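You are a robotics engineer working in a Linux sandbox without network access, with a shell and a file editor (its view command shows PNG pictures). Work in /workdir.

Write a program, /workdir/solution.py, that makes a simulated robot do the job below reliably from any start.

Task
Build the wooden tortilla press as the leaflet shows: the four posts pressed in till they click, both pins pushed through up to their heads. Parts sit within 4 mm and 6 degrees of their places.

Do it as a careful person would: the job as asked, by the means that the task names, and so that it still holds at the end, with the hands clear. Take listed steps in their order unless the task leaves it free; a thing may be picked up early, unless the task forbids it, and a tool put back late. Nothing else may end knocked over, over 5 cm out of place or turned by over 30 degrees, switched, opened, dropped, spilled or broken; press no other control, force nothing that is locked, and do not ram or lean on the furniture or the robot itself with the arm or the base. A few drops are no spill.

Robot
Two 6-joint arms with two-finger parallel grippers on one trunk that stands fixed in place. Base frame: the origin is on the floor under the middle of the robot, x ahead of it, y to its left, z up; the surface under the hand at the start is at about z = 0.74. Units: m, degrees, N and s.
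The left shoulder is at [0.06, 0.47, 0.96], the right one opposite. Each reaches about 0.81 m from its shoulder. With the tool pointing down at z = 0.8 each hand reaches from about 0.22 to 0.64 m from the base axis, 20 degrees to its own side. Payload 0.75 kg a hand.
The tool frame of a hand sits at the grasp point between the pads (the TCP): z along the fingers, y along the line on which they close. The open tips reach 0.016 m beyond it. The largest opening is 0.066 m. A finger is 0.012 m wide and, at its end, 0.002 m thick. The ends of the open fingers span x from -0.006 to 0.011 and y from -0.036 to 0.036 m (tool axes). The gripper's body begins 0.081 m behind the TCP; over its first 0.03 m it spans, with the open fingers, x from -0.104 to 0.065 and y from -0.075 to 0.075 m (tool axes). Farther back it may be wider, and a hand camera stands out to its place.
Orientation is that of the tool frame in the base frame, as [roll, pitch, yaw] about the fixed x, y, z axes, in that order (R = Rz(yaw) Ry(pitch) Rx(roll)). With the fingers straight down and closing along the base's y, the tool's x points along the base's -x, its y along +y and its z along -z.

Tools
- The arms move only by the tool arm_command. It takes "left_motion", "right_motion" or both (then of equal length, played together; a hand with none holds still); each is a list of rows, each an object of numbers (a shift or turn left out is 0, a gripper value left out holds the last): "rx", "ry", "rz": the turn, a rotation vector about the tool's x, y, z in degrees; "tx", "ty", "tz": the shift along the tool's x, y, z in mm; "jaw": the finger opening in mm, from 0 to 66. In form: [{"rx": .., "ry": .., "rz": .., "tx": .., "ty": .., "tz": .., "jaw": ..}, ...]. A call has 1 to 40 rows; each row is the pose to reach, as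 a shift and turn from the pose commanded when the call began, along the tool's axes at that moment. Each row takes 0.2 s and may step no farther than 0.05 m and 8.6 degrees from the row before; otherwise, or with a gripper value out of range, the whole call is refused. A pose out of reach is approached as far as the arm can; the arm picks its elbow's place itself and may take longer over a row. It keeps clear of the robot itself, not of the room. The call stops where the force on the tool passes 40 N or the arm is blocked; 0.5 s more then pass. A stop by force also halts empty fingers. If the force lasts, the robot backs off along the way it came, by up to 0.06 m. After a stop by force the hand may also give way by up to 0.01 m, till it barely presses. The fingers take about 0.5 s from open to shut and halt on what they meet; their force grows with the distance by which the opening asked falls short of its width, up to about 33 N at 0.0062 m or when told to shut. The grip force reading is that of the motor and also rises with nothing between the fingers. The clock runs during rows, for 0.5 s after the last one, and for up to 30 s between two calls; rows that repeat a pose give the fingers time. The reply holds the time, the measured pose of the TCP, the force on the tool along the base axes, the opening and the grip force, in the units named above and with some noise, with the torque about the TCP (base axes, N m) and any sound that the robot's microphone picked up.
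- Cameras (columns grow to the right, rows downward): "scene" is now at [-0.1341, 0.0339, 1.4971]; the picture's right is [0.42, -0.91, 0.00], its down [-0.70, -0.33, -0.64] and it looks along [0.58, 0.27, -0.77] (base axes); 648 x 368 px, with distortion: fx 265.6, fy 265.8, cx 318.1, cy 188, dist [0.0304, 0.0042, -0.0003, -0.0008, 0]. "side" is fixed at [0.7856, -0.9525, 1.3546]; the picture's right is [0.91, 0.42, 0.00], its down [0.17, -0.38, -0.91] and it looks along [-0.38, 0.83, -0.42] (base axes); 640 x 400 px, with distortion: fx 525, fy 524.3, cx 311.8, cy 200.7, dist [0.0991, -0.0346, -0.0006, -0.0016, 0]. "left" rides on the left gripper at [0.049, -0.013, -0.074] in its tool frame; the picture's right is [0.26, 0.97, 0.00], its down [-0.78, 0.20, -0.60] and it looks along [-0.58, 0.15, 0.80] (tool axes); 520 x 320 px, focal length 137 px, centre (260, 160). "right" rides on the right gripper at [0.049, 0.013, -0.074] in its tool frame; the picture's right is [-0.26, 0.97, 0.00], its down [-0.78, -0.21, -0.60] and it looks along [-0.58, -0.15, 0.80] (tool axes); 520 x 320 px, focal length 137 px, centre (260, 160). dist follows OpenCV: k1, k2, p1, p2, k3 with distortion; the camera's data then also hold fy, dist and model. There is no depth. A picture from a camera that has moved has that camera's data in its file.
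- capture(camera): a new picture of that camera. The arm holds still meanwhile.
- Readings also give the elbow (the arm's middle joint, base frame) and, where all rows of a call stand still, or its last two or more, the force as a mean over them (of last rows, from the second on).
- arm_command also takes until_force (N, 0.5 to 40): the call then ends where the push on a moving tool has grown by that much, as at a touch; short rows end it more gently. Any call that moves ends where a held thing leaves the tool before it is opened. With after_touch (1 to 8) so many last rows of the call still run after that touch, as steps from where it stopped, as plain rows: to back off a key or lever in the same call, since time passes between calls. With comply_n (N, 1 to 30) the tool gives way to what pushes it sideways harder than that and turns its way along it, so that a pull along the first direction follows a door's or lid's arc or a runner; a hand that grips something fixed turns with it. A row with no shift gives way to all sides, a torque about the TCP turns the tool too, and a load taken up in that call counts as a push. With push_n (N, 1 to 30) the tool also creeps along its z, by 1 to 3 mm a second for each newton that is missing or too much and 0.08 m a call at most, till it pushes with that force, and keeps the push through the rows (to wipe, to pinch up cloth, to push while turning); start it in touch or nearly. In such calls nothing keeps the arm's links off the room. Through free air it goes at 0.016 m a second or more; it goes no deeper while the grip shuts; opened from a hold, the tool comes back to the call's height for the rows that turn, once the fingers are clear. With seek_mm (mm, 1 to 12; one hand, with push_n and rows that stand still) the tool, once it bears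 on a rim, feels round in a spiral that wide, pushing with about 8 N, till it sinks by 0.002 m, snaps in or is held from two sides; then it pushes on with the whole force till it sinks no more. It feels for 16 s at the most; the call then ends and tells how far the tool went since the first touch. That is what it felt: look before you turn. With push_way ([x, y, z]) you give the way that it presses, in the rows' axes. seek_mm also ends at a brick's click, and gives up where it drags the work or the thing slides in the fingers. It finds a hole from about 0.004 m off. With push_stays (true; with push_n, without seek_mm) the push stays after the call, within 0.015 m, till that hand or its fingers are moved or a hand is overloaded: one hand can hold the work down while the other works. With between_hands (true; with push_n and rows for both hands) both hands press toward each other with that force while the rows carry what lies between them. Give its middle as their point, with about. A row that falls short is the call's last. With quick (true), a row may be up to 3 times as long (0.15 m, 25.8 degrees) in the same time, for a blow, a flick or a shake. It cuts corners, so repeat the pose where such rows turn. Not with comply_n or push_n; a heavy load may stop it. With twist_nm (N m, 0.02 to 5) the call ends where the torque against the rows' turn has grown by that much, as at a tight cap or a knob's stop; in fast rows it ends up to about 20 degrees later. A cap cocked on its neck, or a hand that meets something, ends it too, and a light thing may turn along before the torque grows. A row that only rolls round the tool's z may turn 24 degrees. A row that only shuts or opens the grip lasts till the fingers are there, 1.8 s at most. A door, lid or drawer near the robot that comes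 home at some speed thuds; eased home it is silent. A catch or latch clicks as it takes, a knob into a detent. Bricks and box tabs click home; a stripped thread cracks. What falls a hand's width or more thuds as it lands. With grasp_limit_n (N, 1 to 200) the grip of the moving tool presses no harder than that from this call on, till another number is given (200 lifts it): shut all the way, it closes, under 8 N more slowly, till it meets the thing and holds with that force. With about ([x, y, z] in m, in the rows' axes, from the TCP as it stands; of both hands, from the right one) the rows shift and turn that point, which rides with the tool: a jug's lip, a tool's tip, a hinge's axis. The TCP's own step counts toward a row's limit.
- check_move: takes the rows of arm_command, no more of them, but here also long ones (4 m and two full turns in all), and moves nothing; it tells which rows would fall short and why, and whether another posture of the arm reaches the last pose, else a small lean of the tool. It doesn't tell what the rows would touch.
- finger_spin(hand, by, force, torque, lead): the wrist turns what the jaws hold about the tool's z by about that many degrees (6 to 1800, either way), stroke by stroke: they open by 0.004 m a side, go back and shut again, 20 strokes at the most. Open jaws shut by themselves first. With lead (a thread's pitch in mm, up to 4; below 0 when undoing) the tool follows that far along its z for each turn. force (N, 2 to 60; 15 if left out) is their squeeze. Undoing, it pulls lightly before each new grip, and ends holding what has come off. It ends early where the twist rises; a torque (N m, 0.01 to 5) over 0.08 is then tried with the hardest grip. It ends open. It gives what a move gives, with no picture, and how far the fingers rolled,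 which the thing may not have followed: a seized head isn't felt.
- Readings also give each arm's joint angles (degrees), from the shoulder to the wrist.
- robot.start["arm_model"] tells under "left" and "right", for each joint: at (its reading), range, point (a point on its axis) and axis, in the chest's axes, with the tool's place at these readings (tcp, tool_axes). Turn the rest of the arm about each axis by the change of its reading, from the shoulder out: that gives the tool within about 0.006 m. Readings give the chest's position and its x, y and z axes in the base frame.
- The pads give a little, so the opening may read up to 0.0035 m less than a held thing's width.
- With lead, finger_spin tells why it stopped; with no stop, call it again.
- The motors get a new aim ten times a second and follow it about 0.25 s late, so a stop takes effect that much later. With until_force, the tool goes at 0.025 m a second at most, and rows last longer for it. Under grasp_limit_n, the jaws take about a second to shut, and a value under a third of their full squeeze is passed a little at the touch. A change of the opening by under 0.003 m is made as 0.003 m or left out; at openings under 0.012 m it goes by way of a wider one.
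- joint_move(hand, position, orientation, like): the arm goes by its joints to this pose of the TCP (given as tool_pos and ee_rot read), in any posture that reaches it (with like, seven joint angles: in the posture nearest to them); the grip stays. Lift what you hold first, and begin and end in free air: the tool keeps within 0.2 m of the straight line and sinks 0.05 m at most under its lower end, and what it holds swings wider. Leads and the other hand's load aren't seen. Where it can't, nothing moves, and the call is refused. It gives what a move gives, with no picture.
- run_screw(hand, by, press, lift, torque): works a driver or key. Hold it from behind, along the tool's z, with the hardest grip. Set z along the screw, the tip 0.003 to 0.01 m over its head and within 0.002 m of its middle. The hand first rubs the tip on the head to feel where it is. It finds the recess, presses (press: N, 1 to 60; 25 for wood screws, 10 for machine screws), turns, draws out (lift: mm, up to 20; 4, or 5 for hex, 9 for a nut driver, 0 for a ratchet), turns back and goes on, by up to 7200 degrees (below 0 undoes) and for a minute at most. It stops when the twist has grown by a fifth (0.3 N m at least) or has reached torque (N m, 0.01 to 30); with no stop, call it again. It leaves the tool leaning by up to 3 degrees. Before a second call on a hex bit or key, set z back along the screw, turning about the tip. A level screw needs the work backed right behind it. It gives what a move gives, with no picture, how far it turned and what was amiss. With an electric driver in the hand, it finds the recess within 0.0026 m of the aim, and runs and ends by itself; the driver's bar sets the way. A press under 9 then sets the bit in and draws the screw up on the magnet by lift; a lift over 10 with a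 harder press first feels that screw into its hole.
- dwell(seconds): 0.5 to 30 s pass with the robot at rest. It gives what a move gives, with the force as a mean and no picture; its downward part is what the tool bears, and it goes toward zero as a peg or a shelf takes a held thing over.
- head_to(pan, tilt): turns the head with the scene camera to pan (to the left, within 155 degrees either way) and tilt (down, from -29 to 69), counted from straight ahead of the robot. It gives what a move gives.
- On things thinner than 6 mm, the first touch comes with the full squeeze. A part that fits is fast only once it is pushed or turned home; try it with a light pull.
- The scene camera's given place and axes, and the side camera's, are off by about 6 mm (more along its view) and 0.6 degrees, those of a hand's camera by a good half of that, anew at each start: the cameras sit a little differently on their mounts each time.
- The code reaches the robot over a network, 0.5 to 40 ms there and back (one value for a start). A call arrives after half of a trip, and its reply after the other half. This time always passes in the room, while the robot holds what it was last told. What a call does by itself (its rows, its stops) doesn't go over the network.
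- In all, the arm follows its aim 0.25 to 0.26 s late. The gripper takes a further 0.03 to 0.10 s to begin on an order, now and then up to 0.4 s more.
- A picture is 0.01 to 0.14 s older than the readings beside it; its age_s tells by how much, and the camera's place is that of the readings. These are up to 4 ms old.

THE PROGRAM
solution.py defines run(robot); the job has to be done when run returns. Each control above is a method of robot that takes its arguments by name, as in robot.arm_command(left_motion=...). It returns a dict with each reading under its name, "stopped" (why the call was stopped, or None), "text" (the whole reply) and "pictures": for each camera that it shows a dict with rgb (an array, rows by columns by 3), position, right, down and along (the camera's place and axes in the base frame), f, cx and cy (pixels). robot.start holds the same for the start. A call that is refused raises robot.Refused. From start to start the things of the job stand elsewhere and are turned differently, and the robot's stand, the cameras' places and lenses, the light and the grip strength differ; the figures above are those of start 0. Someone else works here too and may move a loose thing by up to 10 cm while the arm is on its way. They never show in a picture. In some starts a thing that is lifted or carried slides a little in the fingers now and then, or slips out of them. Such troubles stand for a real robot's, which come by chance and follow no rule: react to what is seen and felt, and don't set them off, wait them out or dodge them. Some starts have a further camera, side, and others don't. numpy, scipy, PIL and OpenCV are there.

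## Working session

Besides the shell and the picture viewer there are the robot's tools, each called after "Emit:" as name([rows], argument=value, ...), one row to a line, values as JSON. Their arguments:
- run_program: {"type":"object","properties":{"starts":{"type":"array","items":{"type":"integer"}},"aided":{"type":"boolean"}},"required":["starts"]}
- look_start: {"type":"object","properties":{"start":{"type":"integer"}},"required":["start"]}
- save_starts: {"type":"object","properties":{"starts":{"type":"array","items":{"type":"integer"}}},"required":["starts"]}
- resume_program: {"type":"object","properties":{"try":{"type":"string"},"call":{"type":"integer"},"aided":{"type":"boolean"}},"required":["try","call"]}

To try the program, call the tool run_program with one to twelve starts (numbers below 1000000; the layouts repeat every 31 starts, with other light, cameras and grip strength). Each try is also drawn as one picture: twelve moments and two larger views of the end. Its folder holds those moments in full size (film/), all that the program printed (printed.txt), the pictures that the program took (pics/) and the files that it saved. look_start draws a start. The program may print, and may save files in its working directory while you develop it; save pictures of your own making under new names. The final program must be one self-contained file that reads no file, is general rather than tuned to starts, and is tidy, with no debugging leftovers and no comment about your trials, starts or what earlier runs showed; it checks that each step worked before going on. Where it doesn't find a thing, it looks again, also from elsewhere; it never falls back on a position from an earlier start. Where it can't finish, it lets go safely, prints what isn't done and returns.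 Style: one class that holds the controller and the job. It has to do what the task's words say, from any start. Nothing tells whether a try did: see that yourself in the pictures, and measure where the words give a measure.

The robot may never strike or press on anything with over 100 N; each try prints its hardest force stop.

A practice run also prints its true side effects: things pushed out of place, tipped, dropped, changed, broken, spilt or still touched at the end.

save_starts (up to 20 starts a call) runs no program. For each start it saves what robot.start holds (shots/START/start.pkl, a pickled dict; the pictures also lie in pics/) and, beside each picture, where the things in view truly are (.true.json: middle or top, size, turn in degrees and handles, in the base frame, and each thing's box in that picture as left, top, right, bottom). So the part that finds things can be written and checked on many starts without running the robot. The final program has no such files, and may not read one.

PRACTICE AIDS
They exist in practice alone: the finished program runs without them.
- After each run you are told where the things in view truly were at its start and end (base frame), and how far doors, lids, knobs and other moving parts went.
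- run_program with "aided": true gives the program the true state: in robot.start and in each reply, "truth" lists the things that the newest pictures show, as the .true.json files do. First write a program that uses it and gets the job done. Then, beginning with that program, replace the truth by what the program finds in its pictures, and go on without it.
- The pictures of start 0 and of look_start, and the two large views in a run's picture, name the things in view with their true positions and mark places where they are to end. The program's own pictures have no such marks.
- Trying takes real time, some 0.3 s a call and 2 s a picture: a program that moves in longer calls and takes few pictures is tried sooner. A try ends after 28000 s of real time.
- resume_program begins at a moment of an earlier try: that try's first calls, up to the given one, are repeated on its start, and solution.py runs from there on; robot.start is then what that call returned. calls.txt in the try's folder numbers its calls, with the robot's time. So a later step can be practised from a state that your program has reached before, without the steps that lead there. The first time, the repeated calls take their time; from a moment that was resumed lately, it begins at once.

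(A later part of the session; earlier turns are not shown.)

```bash
cd /workdir && cat src/f_move.py src/g_plan.py src/h_hands.py
```

```text
    # ------------------------------------------------------------ moving

    def joints_for(self, arm, tool, bend=None):
        """The joint readings at which the tool is truly at the pose, with the wrist bent as now unless told."""
        joints = postures(arm.side, shift(-arm.errors[STAND]) @ tool)
        joints = joints[int(arm.joints[4] + arm.errors[4] < 0) if bend is None else bend]
        if np.isnan(joints).any():
            raise Setback("a pose is out of reach")
        joints = joints - self.error_basis(arm, joints) @ arm.errors
        if (joints < JOINT_RANGE[0]).any() or (joints > JOINT_RANGE[1]).any():
            raise Setback("a pose is beyond a joint's range")
        return joints

    def command(self, arm, aims, jaw=None, **options):
        """One call with a row for each of the commanded joint angles."""
        steps = inverse(chain(arm.side, arm.aim)[-1]) @ chain(arm.side, np.array(aims))[-1]
        rows = [dict(zip(("tx", "ty", "tz", "rx", "ry", "rz"), map(float, [*twist[:3] / MM, *np.degrees(twist[3:])])))
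                for twist in map(to_twist, steps)]
        if jaw is not None:
            rows[0]["jaw"] = float(np.clip(jaw / MM, 0, 66))
        reply = self.note(self.robot.arm_command(**{arm.side + "_motion": rows}, **options))
        arm.aim = aims[-1]
        if reply["stopped"]:
            arm.aim, arm.way = arm.joints + arm.lag, np.zeros(6)
            raise Setback(reply["stopped"])
        return reply

    def play(self, arm, aims, pace=1.0, jaw=None):
        """Moves the aim along a path of joint angles, starting and ending gently."""
        aims = np.vstack([arm.aim, aims])
        aims = np.vstack([np.linspace(a, b, int(np.abs(b - a).max() / 2) + 2)[:-1] for a, b in zip(aims, aims[1:])]
                         + [aims[-1]])
        tools = chain(arm.side, aims)[-1]
        turns = Rotation.from_matrix((inverse(tools[:-1]) @ tools[1:])[:, :3, :3]).magnitude()
        effort = np.max([norm(np.diff(tools[:, :3, 3], axis=0), axis=1) / 0.04, np.degrees(turns) / 7.5,
                         np.abs(np.diff(aims, axis=0)).max(1) / 9], 0)
        effort = np.r_[0, np.cumsum(effort + 1e-9)] / pace
        count = int(np.ceil(effort[-1])) + (effort[-1] > 0.5)
        marks = np.cumsum(np.r_[0.5, np.ones(max(count - 2, 0)), 0.5][:count])
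        rows = np.array([np.interp(marks / marks[-1] * effort[-1], effort, each) for each in aims.T]).T
        rows[:, 2] = np.maximum(rows[:, 2], ELBOW_SET + 4)
        rows = np.clip(rows, JOINT_RANGE[0] + 0.2, JOINT_RANGE[1] - 0.2)
        for first in range(0, count, 22):
            reply = self.command(arm, rows[first:first + 22], jaw)
        return reply

    def follow(self, arm, path, pace=1.0, jaw=None, free=True, extra=0.0):
        """Moves along a path of joint readings. The aim leads each joint by its sag and its friction; in free air
        both are learnt from how far the joint fell short."""
        aims, before = [], arm.joints
        for joints in path:
            moves = np.abs(joints - before) > 0.04
            arm.way = np.where(moves, np.sign(joints - before), arm.way)
            aims.append(joints + arm.lag + arm.play * arm.way + extra)
            before = np.where(moves, joints, before)
        far = np.abs(path[-1] - arm.joints).max() > 15
        reply = self.play(arm, aims, pace, jaw)
        if free:
            short = np.clip(path[-1] - arm.joints, -1.5, 1.5)
            arm.lag = arm.lag + (0.7 if far else 0.45) * short
            arm.play = np.clip(arm.play + (0.05 if far else 0.2) * short * arm.way, 0.05, 1.0)
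        return reply

    def line(self, arm, tool):
        """The joint readings along the straight line from where the tool is to the pose."""
        start = self.pose(arm)
        twist = to_twist(inverse(start) @ tool)
        count = int(max(norm(twist[:3]) / 0.015, np.degrees(norm(twist[3:])) / 4)) + 1
        path = np.array([self.joints_for(arm, start @ from_twist(twist * (i + 1) / count)) for i in range(count)])
        if np.abs(np.diff(np.vstack([arm.joints, path]), axis=0)).max() > 40:
            raise Setback("a joint would have to swing round")
        return path

    def glide(self, arm, tool, pace=0.5, **options):
        return self.follow(arm, self.line(arm, tool), pace, **options)

    def settle(self, arm, tool, tolerance=1.0 * MM, point=TIP, tries=4):
        """Brings the tool to the pose till the given point of it is within the tolerance."""
        for _ in range(tries):
            miss = inverse(tool) @ self.pose(arm)
            if norm(apply(miss, point[None]) - point) < tolerance and norm(to_twist(miss)[3:]) < tolerance / 0.07:
                return True
            self.glide(arm, tool)
        return False

    def set_jaw(self, arm, opening):
        return self.command(arm, [arm.aim], opening)

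    def swing(self, arm, joints):
        """Goes by the joints, which also makes the commanded pose known exactly."""
        tool, sense = chain(arm.side, joints)[-1], -1 if arm.side == "left" else 1
        reply = self.note(self.robot.joint_move(
            hand=arm.side, position=tool[:3, 3].tolist(),
            orientation=Rotation.from_matrix(tool[:3, :3]).as_euler("xyz", degrees=True).tolist(),
            like=np.insert(joints * [sense, 1, 1, sense, 1, sense], 2, 0).tolist()))
        arm.aim, arm.way = joints, np.zeros(6)
        if reply["stopped"]:
            arm.aim = arm.joints + arm.lag
            raise Setback(reply["stopped"])

    def obstacles(self, arm, *without):
        """The boxes that this arm has to keep clear of."""
        other = self.other(arm)
        frames = self.arm_frames(other)
        blocks = self.furniture(arm.held, *without) + placed(frames[-1], gripper_blocks(other.opening))
        return blocks + placed(frames[3], LIMB_BLOCKS) + placed(frames[1] @ turn(Y, ELBOW_SET), LIMB_BLOCKS)

    def furniture(self, *without):
        return PLATFORM_BLOCKS + [block for thing in self.known() if not any(thing is each for each in without)
                                  for block in placed(self.pose(thing), thing.shape.blocks)]

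    def path_room(self, arm, path, opening):
        """The clearance of the hand and its load at close steps along a path of joint readings."""
        steps = np.vstack([np.linspace(a, b, int(np.abs(b - a).max() / 1.5) + 2) for a, b in zip(path, path[1:])])
        frames = chain(arm.side, steps + arm.basis @ arm.errors)
        own = gripper_skin(opening)
        if arm.held:
            own = np.vstack([own, apply(arm.held.pose, arm.held.shape.skin)])
        points = np.hstack([apply(frames[-1], own), apply(frames[3], skin(LIMB_BLOCKS, 0.08))]) + arm.errors[STAND]
        room = np.minimum(distances(points, self.obstacles(arm), 0.04), points[..., 2] - TABLE).min(1)
        return room, apply(frames[-1], own)

    def raised(self, arm, joints, height):
        """The same posture with the hand higher, and nearer the shoulder if it has to be."""
        tool = chain(arm.side, joints)[-1]
        inward = unit((SHOULDERS[arm.side] - tool[:3, 3]) * [1, 1, 0])
        for back in (0, 0.03, 0.08):
            result = postures(arm.side, shift(height * Z + back * inward) @ tool)[int(joints[4] < 0)]
            if np.abs(result - joints).max() < 50 and (result > JOINT_RANGE[0]).all() and (result < JOINT_RANGE[1]).all():
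                return result
        return joints - [0, height / 0.008, 0, 0, 0, 0]

    def travel(self, arm, tool, bend, jaw=None):
        self.travel_to(arm, self.joints_for(arm, tool, bend), jaw)

    def travel_to(self, arm, goal, jaw=None):
        """Goes to a posture on the lowest path that is clear."""
        opening = arm.opening if jaw is None else max(jaw, arm.opening)
        ends = self.path_room(arm, [arm.joints, goal], opening)[0][[0, -1]]
        best, best_room = None, -np.inf
        for height, tuck in ((0, 0), (0.03, 0), (0.06, 0), (0.1, 0), (0.15, 0), (0.06, 1), (0.12, 1), (0.22, 0)):
            path = [arm.joints, self.raised(arm, arm.joints, height), self.raised(arm, goal, height), goal]
            if tuck:
                path[2:2] = [np.r_[each[0], 0, 75, each[3:]] for each in path[1:3]]
            room, points = self.path_room(arm, path, opening)
            run = np.r_[0, np.cumsum(norm(np.diff(points, axis=0), axis=2).max(1))]
            needed = np.minimum(0.022, np.minimum(ends[0] + 0.15 * run, ends[1] + 0.15 * (run[-1] - run)) - 0.003)
            if (room - needed).min() > best_room:
                best, best_room = path, (room - needed).min()
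            if best_room >= 0:
                break
        if best_room < -0.012:
            raise Setback("no clear path")
        self.follow(arm, best[1:], 0.6 if arm.held and arm.held.shape.mass > 0.2 else 1.0, jaw)

    def park(self, arm):
        """Takes the hand aside, out of the other's way and out of the head's view."""
        self.travel_to(arm, np.array([-20 if arm.side == "left" else 0, -25, 85, 0, 75, 0.0]))

    # ------------------------------------------------------------ planning

    def reach(self, arm, tools):
        """For runs of tool poses, the last axis but two: the strain of the worst pose and the wrist's bend."""
        joints = postures(arm.side, shift(-arm.errors[STAND]) @ tools) - arm.basis @ arm.errors
        cost = strain(joints).max(-2)
        cost[~(np.ptp(joints, axis=-3).max(-1) < 70)] = np.inf
        return cost.min(-1), cost.argmin(-1)

    @staticmethod
    def room(tools, openings, blocks, table=True):
        """The least clearance of the gripper over runs of tool poses, each run with its own opening."""
        if not len(tools):
            return np.zeros(0)
        points = apply(tools, gripper_skin(openings)[:, None])
        gaps = distances(points, blocks, 0.02)
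        if table:
            gaps = np.minimum(gaps, 4 * (points[..., 2] - TABLE))
        return (gaps - SKIN_MARGIN).min((1, 2))

    def rate(self, arm, tools, cost, widths, blocks, checked, margins, most=400):
        """Adds to the cost of runs of tool poses what reach and clearance cost, and picks the jaws' margins."""
        strains, bends = self.reach(arm, tools)
        cost = cost + strains
        index = np.argsort(cost)[:min(np.isfinite(cost).sum(), 4 * most)]
        heights = apply(tools[index], gripper_skin(widths[index])[:, None, ::5])[..., 2].min((1, 2))
        index = index[heights > TABLE][:most]
        total, openings = np.full(len(cost), np.inf), widths.copy()
        for margin in margins:
            gap = self.room(tools[index, checked], widths[index] + 2 * margin, blocks)
            trial = cost[index] + np.where(gap > 1.2 * MM, 5 * np.clip(1 - gap / margins[0], 0, 1) ** 2, np.inf)
            better = trial < total[index]
            total[index[better]], openings[index[better]] = trial[better], widths[index[better]] + 2 * margin
            index = index[gap < margin - 1.5 * MM]
        return Record(cost=total, bend=bends, opening=openings)

    def pick_ways(self, arm, part, pose=None):
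        """What each grip costs for taking the part from where it lies."""
        shape, pose = part.shape, self.pose(part) if pose is None else pose
        tools = pose @ shape.grips
        runs = np.stack([tools @ shift(0, 0, -0.05), tools @ shift(0, 0, -0.02), tools, shift(0, 0, 0.04) @ tools], 1)
        tilt = angle_between(tools[:, :3, 2], -Z)
        cost = np.where(tilt < 72, shape.weakness + (tilt / 50) ** 2, np.inf)
        blocks = self.furniture(part) + placed(pose, shape.blocks)
        return self.rate(arm, runs, cost, shape.widths, blocks, slice(0, 3), (8 * MM, 5 * MM, 3 * MM))

    def place_ways(self, arm, step, part, grips, widths):
        """What each grip costs for bringing the part to its place."""
        base = self.pose(self.base)
        goal, back = base @ step.entered, base[:3, :3] @ -step.way
        tools = goal @ grips
        runs = np.stack([shift(back * step.hover) @ tools, shift(back * step.hover / 2) @ tools, tools,
                         tools @ shift(0, 0, -0.04)], 1)
        tilt = angle_between(tools[:, :3, 2], -Z)
        lead = apply(inverse(grips), part.shape.lead[None])[:, 0]
        bearing = np.degrees(np.arctan2(lead[:, 0] - 0.0487, lead[:, 2] + 0.0742))
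        hidden = np.clip((bearing - 5) / 12, 0, 1) + np.clip((-27 - bearing) / 8, 0, 1)
        cost = np.where(tilt < 65, (tilt / step.tilt) ** 2 + step.sight * hidden + 8 * norm(lead, axis=1), np.inf)
        blocks = self.furniture(part) + placed(goal, part.shape.blocks)
        ways = self.rate(arm, runs, cost, widths, blocks, slice(2, 4), (5 * MM,))
        index = np.flatnonzero(np.isfinite(ways.cost))
        ways.cost[index[self.room(runs[index, :2], widths[index], self.furniture(part)) < 2 * MM]] = np.inf
        return ways

    def place_costs(self, arm, step, part):
        """For each of the shape's grips, the least cost of placing the part in any of its like poses."""
        shape = part.shape
        cost = self.place_ways(arm, step, part, shape.grips, shape.widths).cost.reshape(len(shape.symmetries), -1)
        return np.tile(cost.min(0), len(cost)) + shape.weakness

    def pairings(self, part, holds, cost, wanted):
        """The cheapest handovers from one of the holds to one of the shape's grips, as new holds."""
        shape, index = part.shape, np.flatnonzero(np.isfinite(cost))
        if not holds or not len(index):
            return []
        grips, widths = np.array([hold.grip for hold in holds]), np.array([hold.width for hold in holds])
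        apart = angle_between(grips[:, None, :3, 2], shape.grips[index, :3, 2])
        bound = np.array([hold.cost for hold in holds])[:, None] + cost[index] + 2 + ((apart - 105) / 50) ** 2
        bound[apart < 55] = np.inf
        order = np.argsort(bound, axis=None)[:min(np.isfinite(bound).sum(), 3000)]
        found = []
        for first in range(0, len(order), 150):
            i, j = np.unravel_index(order[first:first + 150], bound.shape)
            if len(found) >= wanted and found[wanted - 1].cost < bound[i[0], j[0]]:
                break
            takes, openings = shape.grips[index[j]], shape.widths[index[j]] + 0.016
            gap = 2 * self.room(takes[:, None], openings, shape.blocks, False)
            runs = inverse(grips[i])[:, None] @ takes[:, None] @ shift(np.outer([0, -0.025], Z))
            for width in np.unique(widths):
                rows = np.flatnonzero((widths[i] == width) & (gap > 0.008))
                blocks = gripper_blocks(width) + gripper_blocks(width + 0.016)[len(BODY_BLOCKS):]
                for opening in (openings[rows], openings[rows] - 0.016):
                    gap[rows] = np.minimum(gap[rows], self.room(runs[rows], opening, blocks, False))
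                gap[(widths[i] == width) & ~np.isin(np.arange(len(gap)), rows)] = 0
            found += [Record(cost=bound[i[n], j[n]] + 4 * max(0, 1 - gap[n] / 0.009) ** 2, grip=takes[n],
                             width=shape.widths[index[j[n]]], before=holds[i[n]]) for n in np.flatnonzero(gap > 0.0025)]
            found.sort(key=lambda hold: hold.cost)
        return found[:wanted]

    def meeting(self, part, giver, given, taken):
        """The best pose in the air for handing the part over between two grips."""
        taker = self.other(giver)
        wrists = [apply(grip, -HAND * Z[None])[0] - part.shape.centre for grip in (given, taken)]
        across = unit(wrists[0] - wrists[1]) * (1 if giver.side == "left" else -1)
        up = wrists[0] + wrists[1] + 1e-3 * given[:3, 0]
        level = inverse(frame(across, unit(up - across * (up @ across)), part.shape.centre))
        x, y, z, yaw, pitch, roll = np.array(np.meshgrid(
            (0.36, 0.43), (-0.08, 0.0, 0.08), (0.85, 0.89, 0.95), (-45, -20, 0, 20, 45), (-75, -50, -25, 0, 25, 50),
            (-20, 0, 20))).reshape(6, -1)
        poses = shift(np.c_[x, y, z]) @ turn(Z, yaw) @ turn(Y, pitch) @ turn(X, roll) @ level
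        runs = [(poses @ grip)[:, None] @ shift(np.outer([0, -0.06], Z)) for grip in (given, taken)]
        (cost, bends), (more, more_bends) = self.reach(giver, runs[0]), self.reach(taker, runs[1])
        cost = cost + more + 12 * (z - 0.85) + (yaw / 60) ** 2 + (roll / 40) ** 2
        index = np.argsort(cost)[:min(np.isfinite(cost).sum(), 150)]
        blocks = self.furniture(part)
        points = np.hstack([apply(run[index, k], gripper_skin(0.05)[::2]) for run in runs for k in (0, 1)]
                           + [apply(poses[index], part.shape.skin)])
        index = index[np.minimum(distances(points, blocks), points[..., 2] - TABLE - 0.02).min(1, initial=1) > 0.02]
        if len(index):
            return Record(pose=poses[index[0]], cost=cost[index[0]], bends=(bends[index[0]], more_bends[index[0]]))
        return None

    def plan(self, step, part):
        """The cheapest chain of holds, from the table or the present grip to one that can place the part."""
        shape, chains = part.shape, []
        finals = {side: self.place_costs(arm, step, part) for side, arm in self.arms.items()}
        for side, arm in self.arms.items():
            if arm.held is part:
                grip = inverse(part.pose)
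                holds = [Record(cost=0.0, grip=grip, width=arm.width, before=None)]
                direct = [self.place_ways(arm, step, part, shape.symmetries @ grip,
                                          np.full(len(shape.symmetries), arm.width)).cost.min()]
            elif self.other(arm).held is part:
                continue
            else:
                ways = self.pick_ways(arm, part)
                index = np.argsort(ways.cost)[:np.isfinite(ways.cost).sum()]
                holds = [Record(cost=ways.cost[i], grip=shape.grips[i], width=shape.widths[i], before=None,
                                bend=ways.bend[i], opening=ways.opening[i]) for i in index]
                direct = finals[side][index]
            chains += [(hold.cost + cost, arm, [hold]) for hold, cost in zip(holds, direct) if np.isfinite(cost)]
            other = self.other(arm)
            if shape.mass < 0.2:
                ends = self.pairings(part, holds[:60], finals[other.side], 6)
                chains += self.completed(part, arm, ends)
                if min([each[0] for each in chains], default=99) > 12:
                    between = self.pairings(part, holds[:20], shape.weakness, 150)[::3]
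                    chains += self.completed(part, arm, self.pairings(part, between, finals[side], 4))
        return min(chains, key=lambda each: each[0], default=None)

    def completed(self, part, first_arm, ends):
        """Those chains of holds for whose handovers there are meeting places, with their whole cost."""
        chains = []
        for end in ends:
            holds, arm, cost = [end], first_arm, end.cost
            while holds[0].before:
                holds.insert(0, holds[0].before)
            for given, taken in zip(holds, holds[1:]):
                taken.meeting = self.meeting(part, arm, given.grip, taken.grip)
                arm, cost = self.other(arm), cost + (taken.meeting.cost / 2 if taken.meeting else np.inf)
            if np.isfinite(cost):
                chains.append((cost, first_arm, holds))
        return chains

    # ------------------------------------------------------------ taking and handing over

    def inspect(self, arm, point, distance=0.15, roll=None):
        """Brings the hand's camera to where it sees the point well."""
        tilt, lean, spin = np.array(np.meshgrid((0, 20, 40, 55), np.arange(0, 360, 30), np.arange(0, 360, 30))).reshape(3, -1)
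        tools = (shift(point) @ turn(Z, lean) @ turn(Y, tilt) @ turn(Z, spin - lean) @ turn(X, 180)
                 @ shift(0, 0, -distance))
        cost, bends = self.reach(arm, tools[:, None])
        joints = postures(arm.side, tools)[np.arange(len(tools)), bends]
        cost = cost + (tilt / 45) ** 2 + np.nan_to_num(np.abs(joints - arm.joints).max(1)) / 150
        if roll is not None:
            cost = cost + np.nan_to_num((joints[:, 5] - roll) / 40) ** 2
        index = np.argsort(cost)[:min(np.isfinite(cost).sum(), 40)]
        index = index[self.room(tools[index, None], np.full(len(index), 0.066), self.furniture(arm.held)) > 0.009]
        if not len(index):
            return False
        self.travel(arm, tools[index[0]], bends[index[0]])
        return True

    def grip_pose(self, part, hold, back=0.0):
        return self.pose(part) @ hold.grip @ shift(0, 0, -back)

    def watch(self, arm, *things):
        if not self.look(arm.side, *things):
            raise Setback(" and ".join(thing.kind for thing in things if not thing.seen) + " not where expected")

    def close_on(self, arm, part, hold):
        """Shuts the fingers on the part, which then lies square and midway between them."""
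        self.set_jaw(arm, 0)
        if not -5 * MM < arm.opening - hold.width < 2.5 * MM:
            self.set_jaw(arm, hold.width + 0.016)
            raise Setback(f"the grip on the {part.kind} is {arm.opening / MM:.0f} mm wide")
        miss = to_twist(inverse(hold.grip) @ self.relative(arm, part)[0]) * [1, 0, 1, 0, 1, 0]
        arm.held, arm.width = part, hold.width
        self.put(part, arm, inverse(hold.grip @ from_twist(miss)), np.zeros((6, 6)))
        self.loosen(part, self.freedom(part, 1.5, 2.5))

    def let_go(self, arm, parent, margin=8 * MM):
        part = arm.held
        self.attach(part, parent)
        arm.held = None
        self.set_jaw(arm, arm.width + 2 * margin)

    def pick(self, arm, part, hold):
        self.travel(arm, self.grip_pose(part, hold, 0.05), hold.bend, hold.opening)
        self.watch(arm, part)
        self.settle(arm, self.grip_pose(part, hold, 0.025), 3 * MM)
        self.watch(arm, part)
        blocks = self.furniture()
        gap = self.room(np.array([[self.grip_pose(part, hold, back) for back in (0, 0.02)]]), np.array([hold.opening]), blocks)[0]
        if gap < 0.5 * MM:
            raise Setback(f"no room to grip the {part.kind}")
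        tolerance = np.clip(gap / 3, 0.8 * MM, 1.5 * MM)
        self.settle(arm, self.grip_pose(part, hold, 0.02), tolerance)
        self.glide(arm, self.grip_pose(part, hold, 0.003), 0.25)
        self.settle(arm, self.grip_pose(part, hold), 1.5 * MM, tries=2)
        self.close_on(arm, part, hold)
        self.glide(arm, shift(0, 0, 0.04) @ self.pose(arm), 0.3)
        self.watch(arm, part)

    def hand_over(self, giver, part, hold):
        taker, meeting = self.other(giver), hold.meeting
        self.travel(giver, meeting.pose @ inverse(part.pose), meeting.bends[0])
        self.watch(giver, part)
        self.travel(taker, self.grip_pose(part, hold, 0.06), meeting.bends[1], hold.width + 0.016)
        self.watch(taker, part)
        self.settle(taker, self.grip_pose(part, hold, 0.03), 2 * MM)
        self.watch(taker, part)
        self.glide(taker, self.grip_pose(part, hold, 0.003), 0.25)
        self.settle(taker, self.grip_pose(part, hold), 1.2 * MM, tries=3)
        self.close_on(taker, part, hold)
        giver.held = None
        self.set_jaw(giver, giver.width + 0.016)
        self.glide(giver, self.pose(giver) @ shift(0, 0, -0.06), 0.4)
        self.look(giver.side, part)
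        self.watch(taker, part)

    def fetch(self, step, part):
        """Gets the part into a hand that can place it. Gives that arm."""
        for _ in range(5):
            chain_of_holds = self.plan(step, part)
            if chain_of_holds is None:
                raise Setback(f"no way to handle the {part.kind}")
            _, arm, holds = chain_of_holds
            if arm.held is not part:
                self.stand_by(self.other(arm))
                self.pick(arm, part, holds[0])
            elif len(holds) > 1:
                self.stand_by(self.other(arm))
                self.hand_over(arm, part, holds[1])
            else:
                self.stand_by(self.other(arm))
                return arm
        raise Setback(f"the {part.kind} keeps shifting in the fingers")

    def stand_by(self, arm):
        """Takes an idle hand to its own side."""
        if abs(self.pose(arm)[1, 3]) < 0.3:
            self.travel_to(arm, np.array([-10 if arm.side == "left" else 10, -5, 95, 0, 80, 0.0]))

    def approach(self, arm, step, part):
        """Carries the part over its place. Gives the function that tells the tool's pose for a distance from it."""
        likes = part.shape.symmetries
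        ways = self.place_ways(arm, step, part, likes @ inverse(part.pose), np.full(len(likes), arm.width))
        best = ways.cost.argmin()

        def target(back):
            return self.pose(self.base) @ shift(-step.way * back) @ step.entered @ likes[best] @ inverse(part.pose)

        self.travel(arm, target(step.hover), ways.bend[best])
        self.watch(arm, self.base, part)
        return target, likes[best]
```

```bash
cd /workdir && cat mk py dev/truth.py dev/log.py dev/e2.py dev/load.py dev/view.py dev/planstat.py; ls runs; ls shots/0 shots/0/pics
```

```text
#!/bin/bash
# ./mk [dev files...] : builds solution.py
cd /workdir; cat $(ls src/*.py | LC_ALL=C sort) "$@" > solution.py
#!/bin/bash
OMP_NUM_THREADS=1 OPENBLAS_NUM_THREADS=1 PYTHONPATH=$PYTHONPATH:/workdir exec python3 "$@"

NAMES={'press base':'base','top plate':'plate','pressure block':'block','press lever':'lever','steel pin':'pin','short post':'short post','tall post':'tall post','slotted board':'board','pin rest':'rest','leaflet':'leaflet'}
def truth_poses(t):
    k=NAMES[t['name']];m=SHAPES[k].model;out=[]
    tl=t['tilt'] if k!='pin' else 0
    for ax,sg in (((X,1),(X,-1),(Y,1),(Y,-1)) if tl>3 else ((X,0),)):
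        R=turn(Z,t['yaw'])@turn(ax,sg*tl)
        mid=m.middle if k!='leaflet' else np.array([0,0,.133])
        out.append(shift(np.array(t['centre'])-R[:3,:3]@mid)@R)
    return k,out
def level_cov(pose,mid,mm,deg):
    A=adjoint(inverse(pose)@shift(apply(pose,mid[None])[0]));return A@spread(mm,deg)@A.T
def init_truth(b,truth,pics):
    uniq={}
    for t in truth: uniq[(t['name'],tuple(t['centre']))]=t
    for t in uniq.values():
        if t['name'] not in NAMES: continue
        k,P=truth_poses(t)
        if k!='block' or t['tilt']==90: P=[p for p in P if abs(apply(p,SHAPES[k].model.corners)[:,2].min()-t['foot_top_z'][0])<.004] or P
        th=b.add_body(None,P[0],level_cov(P[0],SHAPES[k].model.middle,(2,2,.4),(.3,.3,1.5) if k in('base','board','plate','leaflet') else (1.5,1.5,2)),kind=k,shape=SHAPES[k],found=True,missed=0,seen=False,alts=P,done=False)
        b.things.append(th)
        if k=='base': b.base=th
    for n,p in pics.items():
        if n in b.arms: continue
        p=dict(p,camera=b.cameras[n]);p['camera'].parent.pose=stated_pose(p)
        for th in b.things:
            if len(th.alts)>1:
                sc=[]
                for a in th.alts:
                    th.pose=a;r=fit(p,b.pose(p['camera']),b.scene(th),0,b.doubt(th,p['camera']));sc.append(r.share*min(r.count,30) if r else 0)
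                th.sc=getattr(th,'sc',0)+np.array(sc);th.pose=th.alts[int(np.argmax(th.sc))]
                b.put(th,None,th.pose,level_cov(th.pose,th.shape.model.middle,(2,2,.4),(1.5,1.5,2)))

import pickle,time,traceback,copy
np.set_printoptions(suppress=True,precision=1,linewidth=220)
class Logged:
    def __init__(s,robot):
        s.r=robot;s.start=robot.start;s.Refused=robot.Refused;s.n=0;s.t=robot.start['time'];s.f=open('log.txt','w');s.calls=[];s.truth=[];s.last=robot.start
    def say(s,*a): print('%3d %5.0f'%(s.n,s.t),*a,file=s.f,flush=True)
    def __getattr__(s,name):
        def call(**kw):
            r=getattr(s.r,name)(**kw);s.n+=1;s.t=r.get('time',s.t)
            s.truth=r.get('truth') or s.truth
            if name!='capture': s.last=r
            s.calls.append((s.n,name,kw,{k:v for k,v in r.items() if k!='pictures'}))
            snd=[l for l in r['text'].split('\n') if any(w in l.lower() for w in('sound','heard','click','thud','note','seek','felt'))]
            if r.get('stopped') or snd: s.say('   !!',name,r.get('stopped'),snd)
            return r
        return call
def trace(cls,*names):
    for n in names:
        def wrap(f,n=n):
            def g(self,*a,**k):
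                self.robot.say(n,*[getattr(x,'side',None) or getattr(x,'name',None) or getattr(x,'kind',None) or '' for x in a])
                try: return f(self,*a,**k)
                except Setback as e: self.robot.say('   SETBACK in',n,':',e);raise
            return g
        setattr(cls,n,wrap(getattr(cls,n)))
def state(b):
    return dict(cov=b.covariance.astype(np.float32),arms={k:dict(errors=a.errors.copy(),joints=a.joints.copy(),basis=a.basis.copy(),opening=a.opening,aim=a.aim,lag=a.lag.copy(),play=a.play.copy(),way=a.way.copy(),width=getattr(a,'width',0),held=[i for i,t in enumerate(b.things) if t is a.held]) for k,a in b.arms.items()},
      cams={k:(c.pose.copy(),c.states,c.parent.pose.copy() if k not in b.arms else None) for k,c in b.cameras.items()},
      things=[dict({k:copy.copy(v) for k,v in vars(t).items() if k not in('shape','parent','alts')},parent=getattr(t.parent,'side',None) or getattr(t.parent,'kind',None)) for t in b.things])
def restore(b,S):
    b.covariance=S['cov'].astype(float);b.things=[Record(**t,shape=SHAPES[t['kind']]) for t in copy.deepcopy(S['things'])]
    b.base=([t for t in b.things if t.kind=='base']+[None])[0]
    for t in b.things: t.parent=b.arms.get(t.parent) or (b.base if t.parent=='base' else None)
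    for k,a in S['arms'].items():
        vars(b.arms[k]).update(copy.deepcopy(a));b.arms[k].held=b.things[a['held'][0]] if a['held'] else None
    for k,(p,st,pp) in S['cams'].items():
        b.cameras[k].pose=p.copy();b.cameras[k].states=st
        if pp is not None: b.cameras[k].parent.pose=pp
    b.bodies=list(b.cameras.values())+b.things
class Dev(PressBuilder):
    def __init__(s,robot):
        s.snaps={};PressBuilder.__init__(s,Logged(robot));s.say=s.robot.say;s.res=[]
    def study(s,picture,focus=()):
        s.snaps[s.robot.n]=(state(s),[i for i,t in enumerate(s.things) if any(t is f for f in focus)],[k for k,c in s.cameras.items() if c is picture['camera']][0])
        s.res=[];r=PressBuilder.study(s,picture,focus);s.say('  look',s.snaps[s.robot.n][2],' '.join(s.res));return r
    def sight(s,picture,thing,in_focus,guess=None):
        r=PressBuilder.sight(s,picture,thing,in_focus,guess)
        if in_focus or (r and r.count>40 and not thing.seen): s.res.append('%s%s:%s'%('*' if in_focus else '',thing.kind.replace(' ','_'),'%.2f/%d'%(r.share,r.count)+('(%.1fmm %.1fd)'%(norm(r.twist[:3])*1e3,np.degrees(norm(r.twist[3:]))) if in_focus else '') if r else 'none'))
        return r
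    def settle(s,arm,tool,tolerance=1.0*MM,point=TIP,tries=4):
        n=s.robot.n;r=PressBuilder.settle(s,arm,tool,tolerance,point,tries);m=inverse(tool)@s.pose(arm)
        s.say('  settle',s.robot.n-n,'calls miss',(apply(m,point[None])-point)[0]*1e3,np.degrees(to_twist(m)[3:]));return r
    def close_on(s,arm,part,hold):
        s.say('  close: miss',to_twist(inverse(hold.grip)@s.relative(arm,part)[0])*[1e3,1e3,1e3,57,57,57],'grip at',hold.grip[:3,3]*1e3,'z',hold.grip[:3,2].round(1),'w',hold.width)
        PressBuilder.close_on(s,arm,part,hold);s.say('  closed',arm.opening*1e3,s.robot.last[arm.side+'_grip_force'])
    def off(s,arm,part,goal,tag=''):
        m=inverse(goal)@s.pose(part);L=part.shape.lead[None]
        s.say('  ',tag,'lead off',goal[:3,:3].T@s.pose(s.base)[:3,:3]@np.zeros(3)+(apply(m,L)-L)[0]*1e3,'rot',np.degrees(to_twist(m)[3:]),'F',arm.force,'aim-read',arm.aim-arm.joints-arm.lag,'w %.1f'%(arm.opening*1e3))
    def dump(s):
        pickle.dump(dict(calls=s.robot.calls,snaps=s.snaps,end=state(s)),open('log.pkl','wb'))

trace(PressBuilder,'pick','hand_over','approach','stand_by','inspect')
KP=np.array([43,265,227,10,37,10.4])
def boot(b):
    st=b.robot.start
    init_truth(b,st['truth'],st['pictures'])
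    for side,arm in b.arms.items():
        b.calibrate_mount(dict(st['pictures'][side],camera=b.cameras[side]),arm)
        b.swing(arm,np.array([-10 if side=='left' else 10,-5,85,0,90,0.]))
    b.look('scene')
    for side,arm in b.arms.items():
        s=1 if side=='left' else -1
        for p,roll in(((.38,.25*s+.1*(s<0),.75),0),((.5,.1*s,.75),60*s),((.45,.45*s+.25*(s<0),.75),-60*s)):
            b.inspect(arm,np.array(p),.18,roll);b.look(side)
        b.say('cal',arm.errors[:12],arm.errors[18:]*1e3)
        b.stand_by(arm)
def retruth(b,part):
    if part.parent is not None: return
    for a in b.arms.values():
        if b.pose(a)[2,3]<.83: b.glide(a,shift(0,0,.07)@b.pose(a))
    b.look('scene');c=lambda t:apply(b.pose(t),t.shape.model.middle[None])[0]
    ts=[t for t in b.robot.truth if NAMES.get(t['name'])==part.kind and all(norm(c(o)-t['centre'])>.01 for o in b.things if o is not part)]
    if ts:
        P=min(truth_poses(ts[0])[1],key=lambda P:norm(to_twist(inverse(P)@b.pose(part))[3:]));b.put(part,None,P,spread(2,2))
def spring(b,arm,force,point):
    fr=b.arm_frames(arm)
    return np.degrees(np.array([f[:3,:3]@ax@np.cross(point-f[:3,3],force) for f,ax in zip(fr,JOINT_AXES)])/KP)
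def post_test(b,step,mode):
    pl,part=min([(b.plan(step,p),p) for p in b.things if p.kind==step.kind and not p.done],key=lambda x:x[0][0] if x[0] else 99)
    for i in range(3):
        try: arm=b.fetch(step,part);break
        except Setback: retruth(b,part)
    target,like=b.approach(arm,step,part)
    goal=lambda:b.pose(b.base)@step.place@like
    lead=apply(part.pose,part.shape.lead[None])[0]
    for i in range(2):
        b.settle(arm,target(.021),.8*MM,lead);b.look(arm.side,b.base,part);b.off(arm,part,goal(),'hover')
    b.settle(arm,target(.020),.8*MM,lead)
    for d in(.016,.012,.008):
        b.glide(arm,target(d),.2,free=False);b.off(arm,part,goal(),'down %.0f'%(d*1e3))
    b.look(arm.side,b.base,part);b.off(arm,part,goal(),'seen')
    if mode==0:
        for F in(0,4,8,12,16,20,24,28,32):
            p=apply(b.pose(part),part.shape.lead[None])[0]
            b.follow(arm,b.line(arm,target(0.0)),.2,free=False,extra=spring(b,arm,-F*Z,p));b.off(arm,part,goal(),'push %d'%F)
            if 'click' in b.robot.last['text']: b.say(b.robot.last['text'][-300:]);break
    else:
        way=(b.pose(arm)[:3,:3].T@-Z).tolist()
        r=b.note(b.robot.arm_command(**{arm.side+'_motion':[{}]*10},push_n=28,seek_mm=4,push_way=way));b.say(r['text'][:600]);arm.aim=arm.joints+arm.lag
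        b.off(arm,part,goal(),'seek')
    b.look(arm.side,b.base,part);b.off(arm,part,goal(),'seen')
    b.say([t for t in b.robot.truth if 'post' in t['name'] or 'base' in t['name']])
    arm.held=None;b.set_jaw(arm,arm.width+.01);b.put(part,b.base,step.place,spread(.5,1));part.done=True
    b.glide(arm,b.pose(arm)@shift(0,0,-.05),free=False);b.swing(arm,arm.joints+arm.lag);b.look(arm.side,part)
def drag_test(b):
    for F,jaw in((6,.02),(12,.04),(6,.012)):
        arm=b.arms['right'];part=min([p for p in b.things if p.kind=='tall post'],key=lambda p:norm(b.pose(p)[:2,3]-[.06,-.47]))
        M=b.pose(part);c=apply(M,part.shape.centre[None])[0];c[2]=TABLE+.0146
        opts=np.array([frame(s*unit(M[:3,2]*[1,1,0]),-Z,c)@shift(-TIP) for s in(1,-1)]);cost,bend=b.reach(arm,opts[:,None]);i=cost.argmin();G=opts[i]
        b.travel(arm,shift(0,0,.03)@G,bend[i],jaw);b.look('right',part);b.settle(arm,shift(0,0,.004)@G)
        before=b.pose(part);d=unit((SHOULDERS['right']-c)*[1,1,0])*.3
        b.follow(arm,b.line(arm,G),.2,free=False,extra=spring(b,arm,-F*Z,c));b.say('pressed',to_twist(inverse(G)@b.pose(arm))*[1e3,1e3,1e3,57,57,57],arm.force);t0=b.pose(arm)
        G2=shift(d*.03)@G@shift(TIP)@turn(Z,25*(jaw>0))@shift(-TIP)
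        b.follow(arm,b.line(arm,G2),.2,free=False,extra=spring(b,arm,-F*Z+.5*F*d,c));b.say('dragged',(b.pose(arm)[:3,3]-t0[:3,3])*1e3,'wanted',d*30,arm.force)
        t1=b.pose(arm);b.follow(arm,b.line(arm,t1),.2,free=False)
        b.look('right');b.glide(arm,shift(0,0,.05)@t1,free=False);b.set_jaw(arm,.066);b.loosen(part,b.freedom(part,15,15));b.look('right',part)
        b.say('part moved',(apply(b.pose(part),part.shape.centre[None])-apply(before,part.shape.centre[None]))*1e3,np.degrees(to_twist(inverse(before)@b.pose(part))[3:]))
def run(robot):
    b=Dev(robot);pan=round(robot.start['head pan, tilt'][0],1)
    try:
        boot(b)
        base=[t for t in robot.start['truth'] if t['name']=='press base'][0]
        if base['yaw']==-8: post_test(b,STEPS[0],0);post_test(b,STEPS[1],1)
        elif base['yaw']==89: post_test(b,STEPS[2],1);post_test(b,STEPS[3],0)
        else: drag_test(b)
    except Exception: b.say(traceback.format_exc())
    b.dump()
import glob,pickle,json,time
exec(''.join(open(f).read() for f in sorted(glob.glob('/workdir/src/*.py')))+open('/workdir/dev/truth.py').read())
np.set_printoptions(suppress=True,precision=2,linewidth=200)
def shot(s):
    st=pickle.load(open(f'/workdir/shots/{s}/start.pkl','rb'))
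    tr=[x for f in glob.glob(f'/workdir/shots/{s}/pics/*.true.json') for x in json.load(open(f))['things']]
    b=PressBuilder(Record(start=st));init_truth(b,tr,st['pictures']);return b,st,tr
import sys,os
from dev.load import *
from PIL import Image
exec(open('/workdir/dev/log.py').read().split('class Logged')[0]+'def state'+open('/workdir/dev/log.py').read().split('def state')[1].split('class Dev')[0])
from dev.mont import mont
_c={}
def runlog(run):
    if run not in _c: _c[run]=pickle.load(open(f'/workdir/runs/{run}/log.pkl','rb'))
    return _c[run]
def loadpic(run,n,cam):
    caps=[c[0] for c in runlog(run)['calls'] if c[1]=='capture' and c[2]['camera']==cam];fs=sorted(glob.glob(f'/workdir/runs/{run}/pics/*_{cam}.png'),key=lambda f:int(os.path.basename(f).split('_')[0]))
    f=fs[len(fs)-len(caps):][caps.index(n)][:-4] if n else fs[0][:-4];j=json.load(open(f+'.json'));p=dict(j);p['rgb']=np.array(Image.open(f+'.png').convert('RGB'));return p
def at(run,n):
    L=runlog(run);S,foc,cam=L['snaps'][n];s=int(run.split('start')[1])%31
    st=pickle.load(open(f'/workdir/shots/{s}/start.pkl','rb'));st['pictures']={k:0 for k in S['cams']}
    b=PressBuilder(Record(start=st));restore(b,S);p=loadpic(run,n,cam);p['camera']=b.cameras[cam];return b,p,[b.things[i] for i in foc]
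def overlay(b,p,things=None,f=3,crop=None,pad=25):
    im=cv2.resize(p['rgb'][...,::-1],None,fx=f,fy=f,interpolation=cv2.INTER_CUBIC);px=[]
    for t in things or b.known():
        e=outline(p,b.pose(p['camera']),b.scene(t),0)
        if len(e.pixels)<2: continue
        d,s=match(p,e,1.5);px+=list(e.pixels)
        for u,dd,ss in zip(e.pixels,d,s):
            col=(255,0,0) if ss<.035 else (0,255,0) if abs(dd)<.8 else (255,0,255)
            cv2.circle(im,tuple(np.round(((u+.5)*f-.5)*8).astype(int)),8,col,-1,cv2.LINE_AA,3)
    if crop:
        m=(np.min(px,0)+np.max(px,0))/2 if px else np.array([260,100]);x0=int(np.clip(m[0]-crop[0]/2,0,im.shape[1]/f-crop[0])*f);y0=int(np.clip(m[1]-crop[1]/2,0,im.shape[0]/f-crop[1])*f)
        im=im[y0:y0+crop[1]*f,x0:x0+crop[0]*f]
    return im
if __name__=='__main__':
    # run:n[:kind] ...
    ims=[];f=int(os.environ.get('F',3));W=os.environ.get('W','170,130');crop=tuple(map(int,W.split(','))) if W!='0' else None
    for a in sys.argv[1:]:
        run,n,*k=a.split(':');b,p,foc=at(run,int(n));b.study(p,foc)
        th=[t for t in b.known() if t.kind.replace(' ','_') in k] if k and k!=['all'] else None if k else foc
        if k and len(k)==2 and k[1].isdigit(): th=[th[int(k[1])]]
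        ims.append(overlay(b,p,th,f,crop))
    mont(ims,int(os.environ.get('N',3)),labels=sys.argv[1:])
import sys
from dev.load import *
for s in map(int,sys.argv[1:]):
    b,st,tr=shot(s);o=f'{s:2d}';t0=time.time()
    for step in STEPS:
        ps=[(b.plan(step,p),p) for p in b.things if p.kind==step.kind and not p.done]
        good=[x for x in ps if x[0]]
        if good:
            pl,p=min(good,key=lambda x:x[0][0]);o+=' %s%d:%4.1f'%(pl[1].side[0],len(pl[2]),pl[0])
        else:
            p=ps[0][1];np_=not any(np.isfinite(b.pick_ways(a,p).cost).any() for a in b.arms.values());nl=not any(np.isfinite(b.place_costs(a,step,p)).any() for a in b.arms.values())
            o+=' %7s'%(('PICK' if np_ else '')+('PLC' if nl else '') or 'HAND')
        p.done=True;b.put(p,b.base,step.place,spread(.1,.1))
    print(o,'%.0fs'%(time.time()-t0),flush=True)
003_start5
004_start3
005_start24
006_start3
007_start3
008_start1
008_start11
008_start3
009_start0
009_start1
009_start3
010_start28
010_start3
010_start7
011_start28
011_start3
011_start7
shots/0:
pics
start.pkl

shots/0/pics:
000_left.json
000_left.png
000_left.true.json
000_right.json
000_right.png
000_right.true.json
000_scene.json
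000_scene.png
000_scene.true.json
000_side.json
000_side.png
000_side.true.json
```

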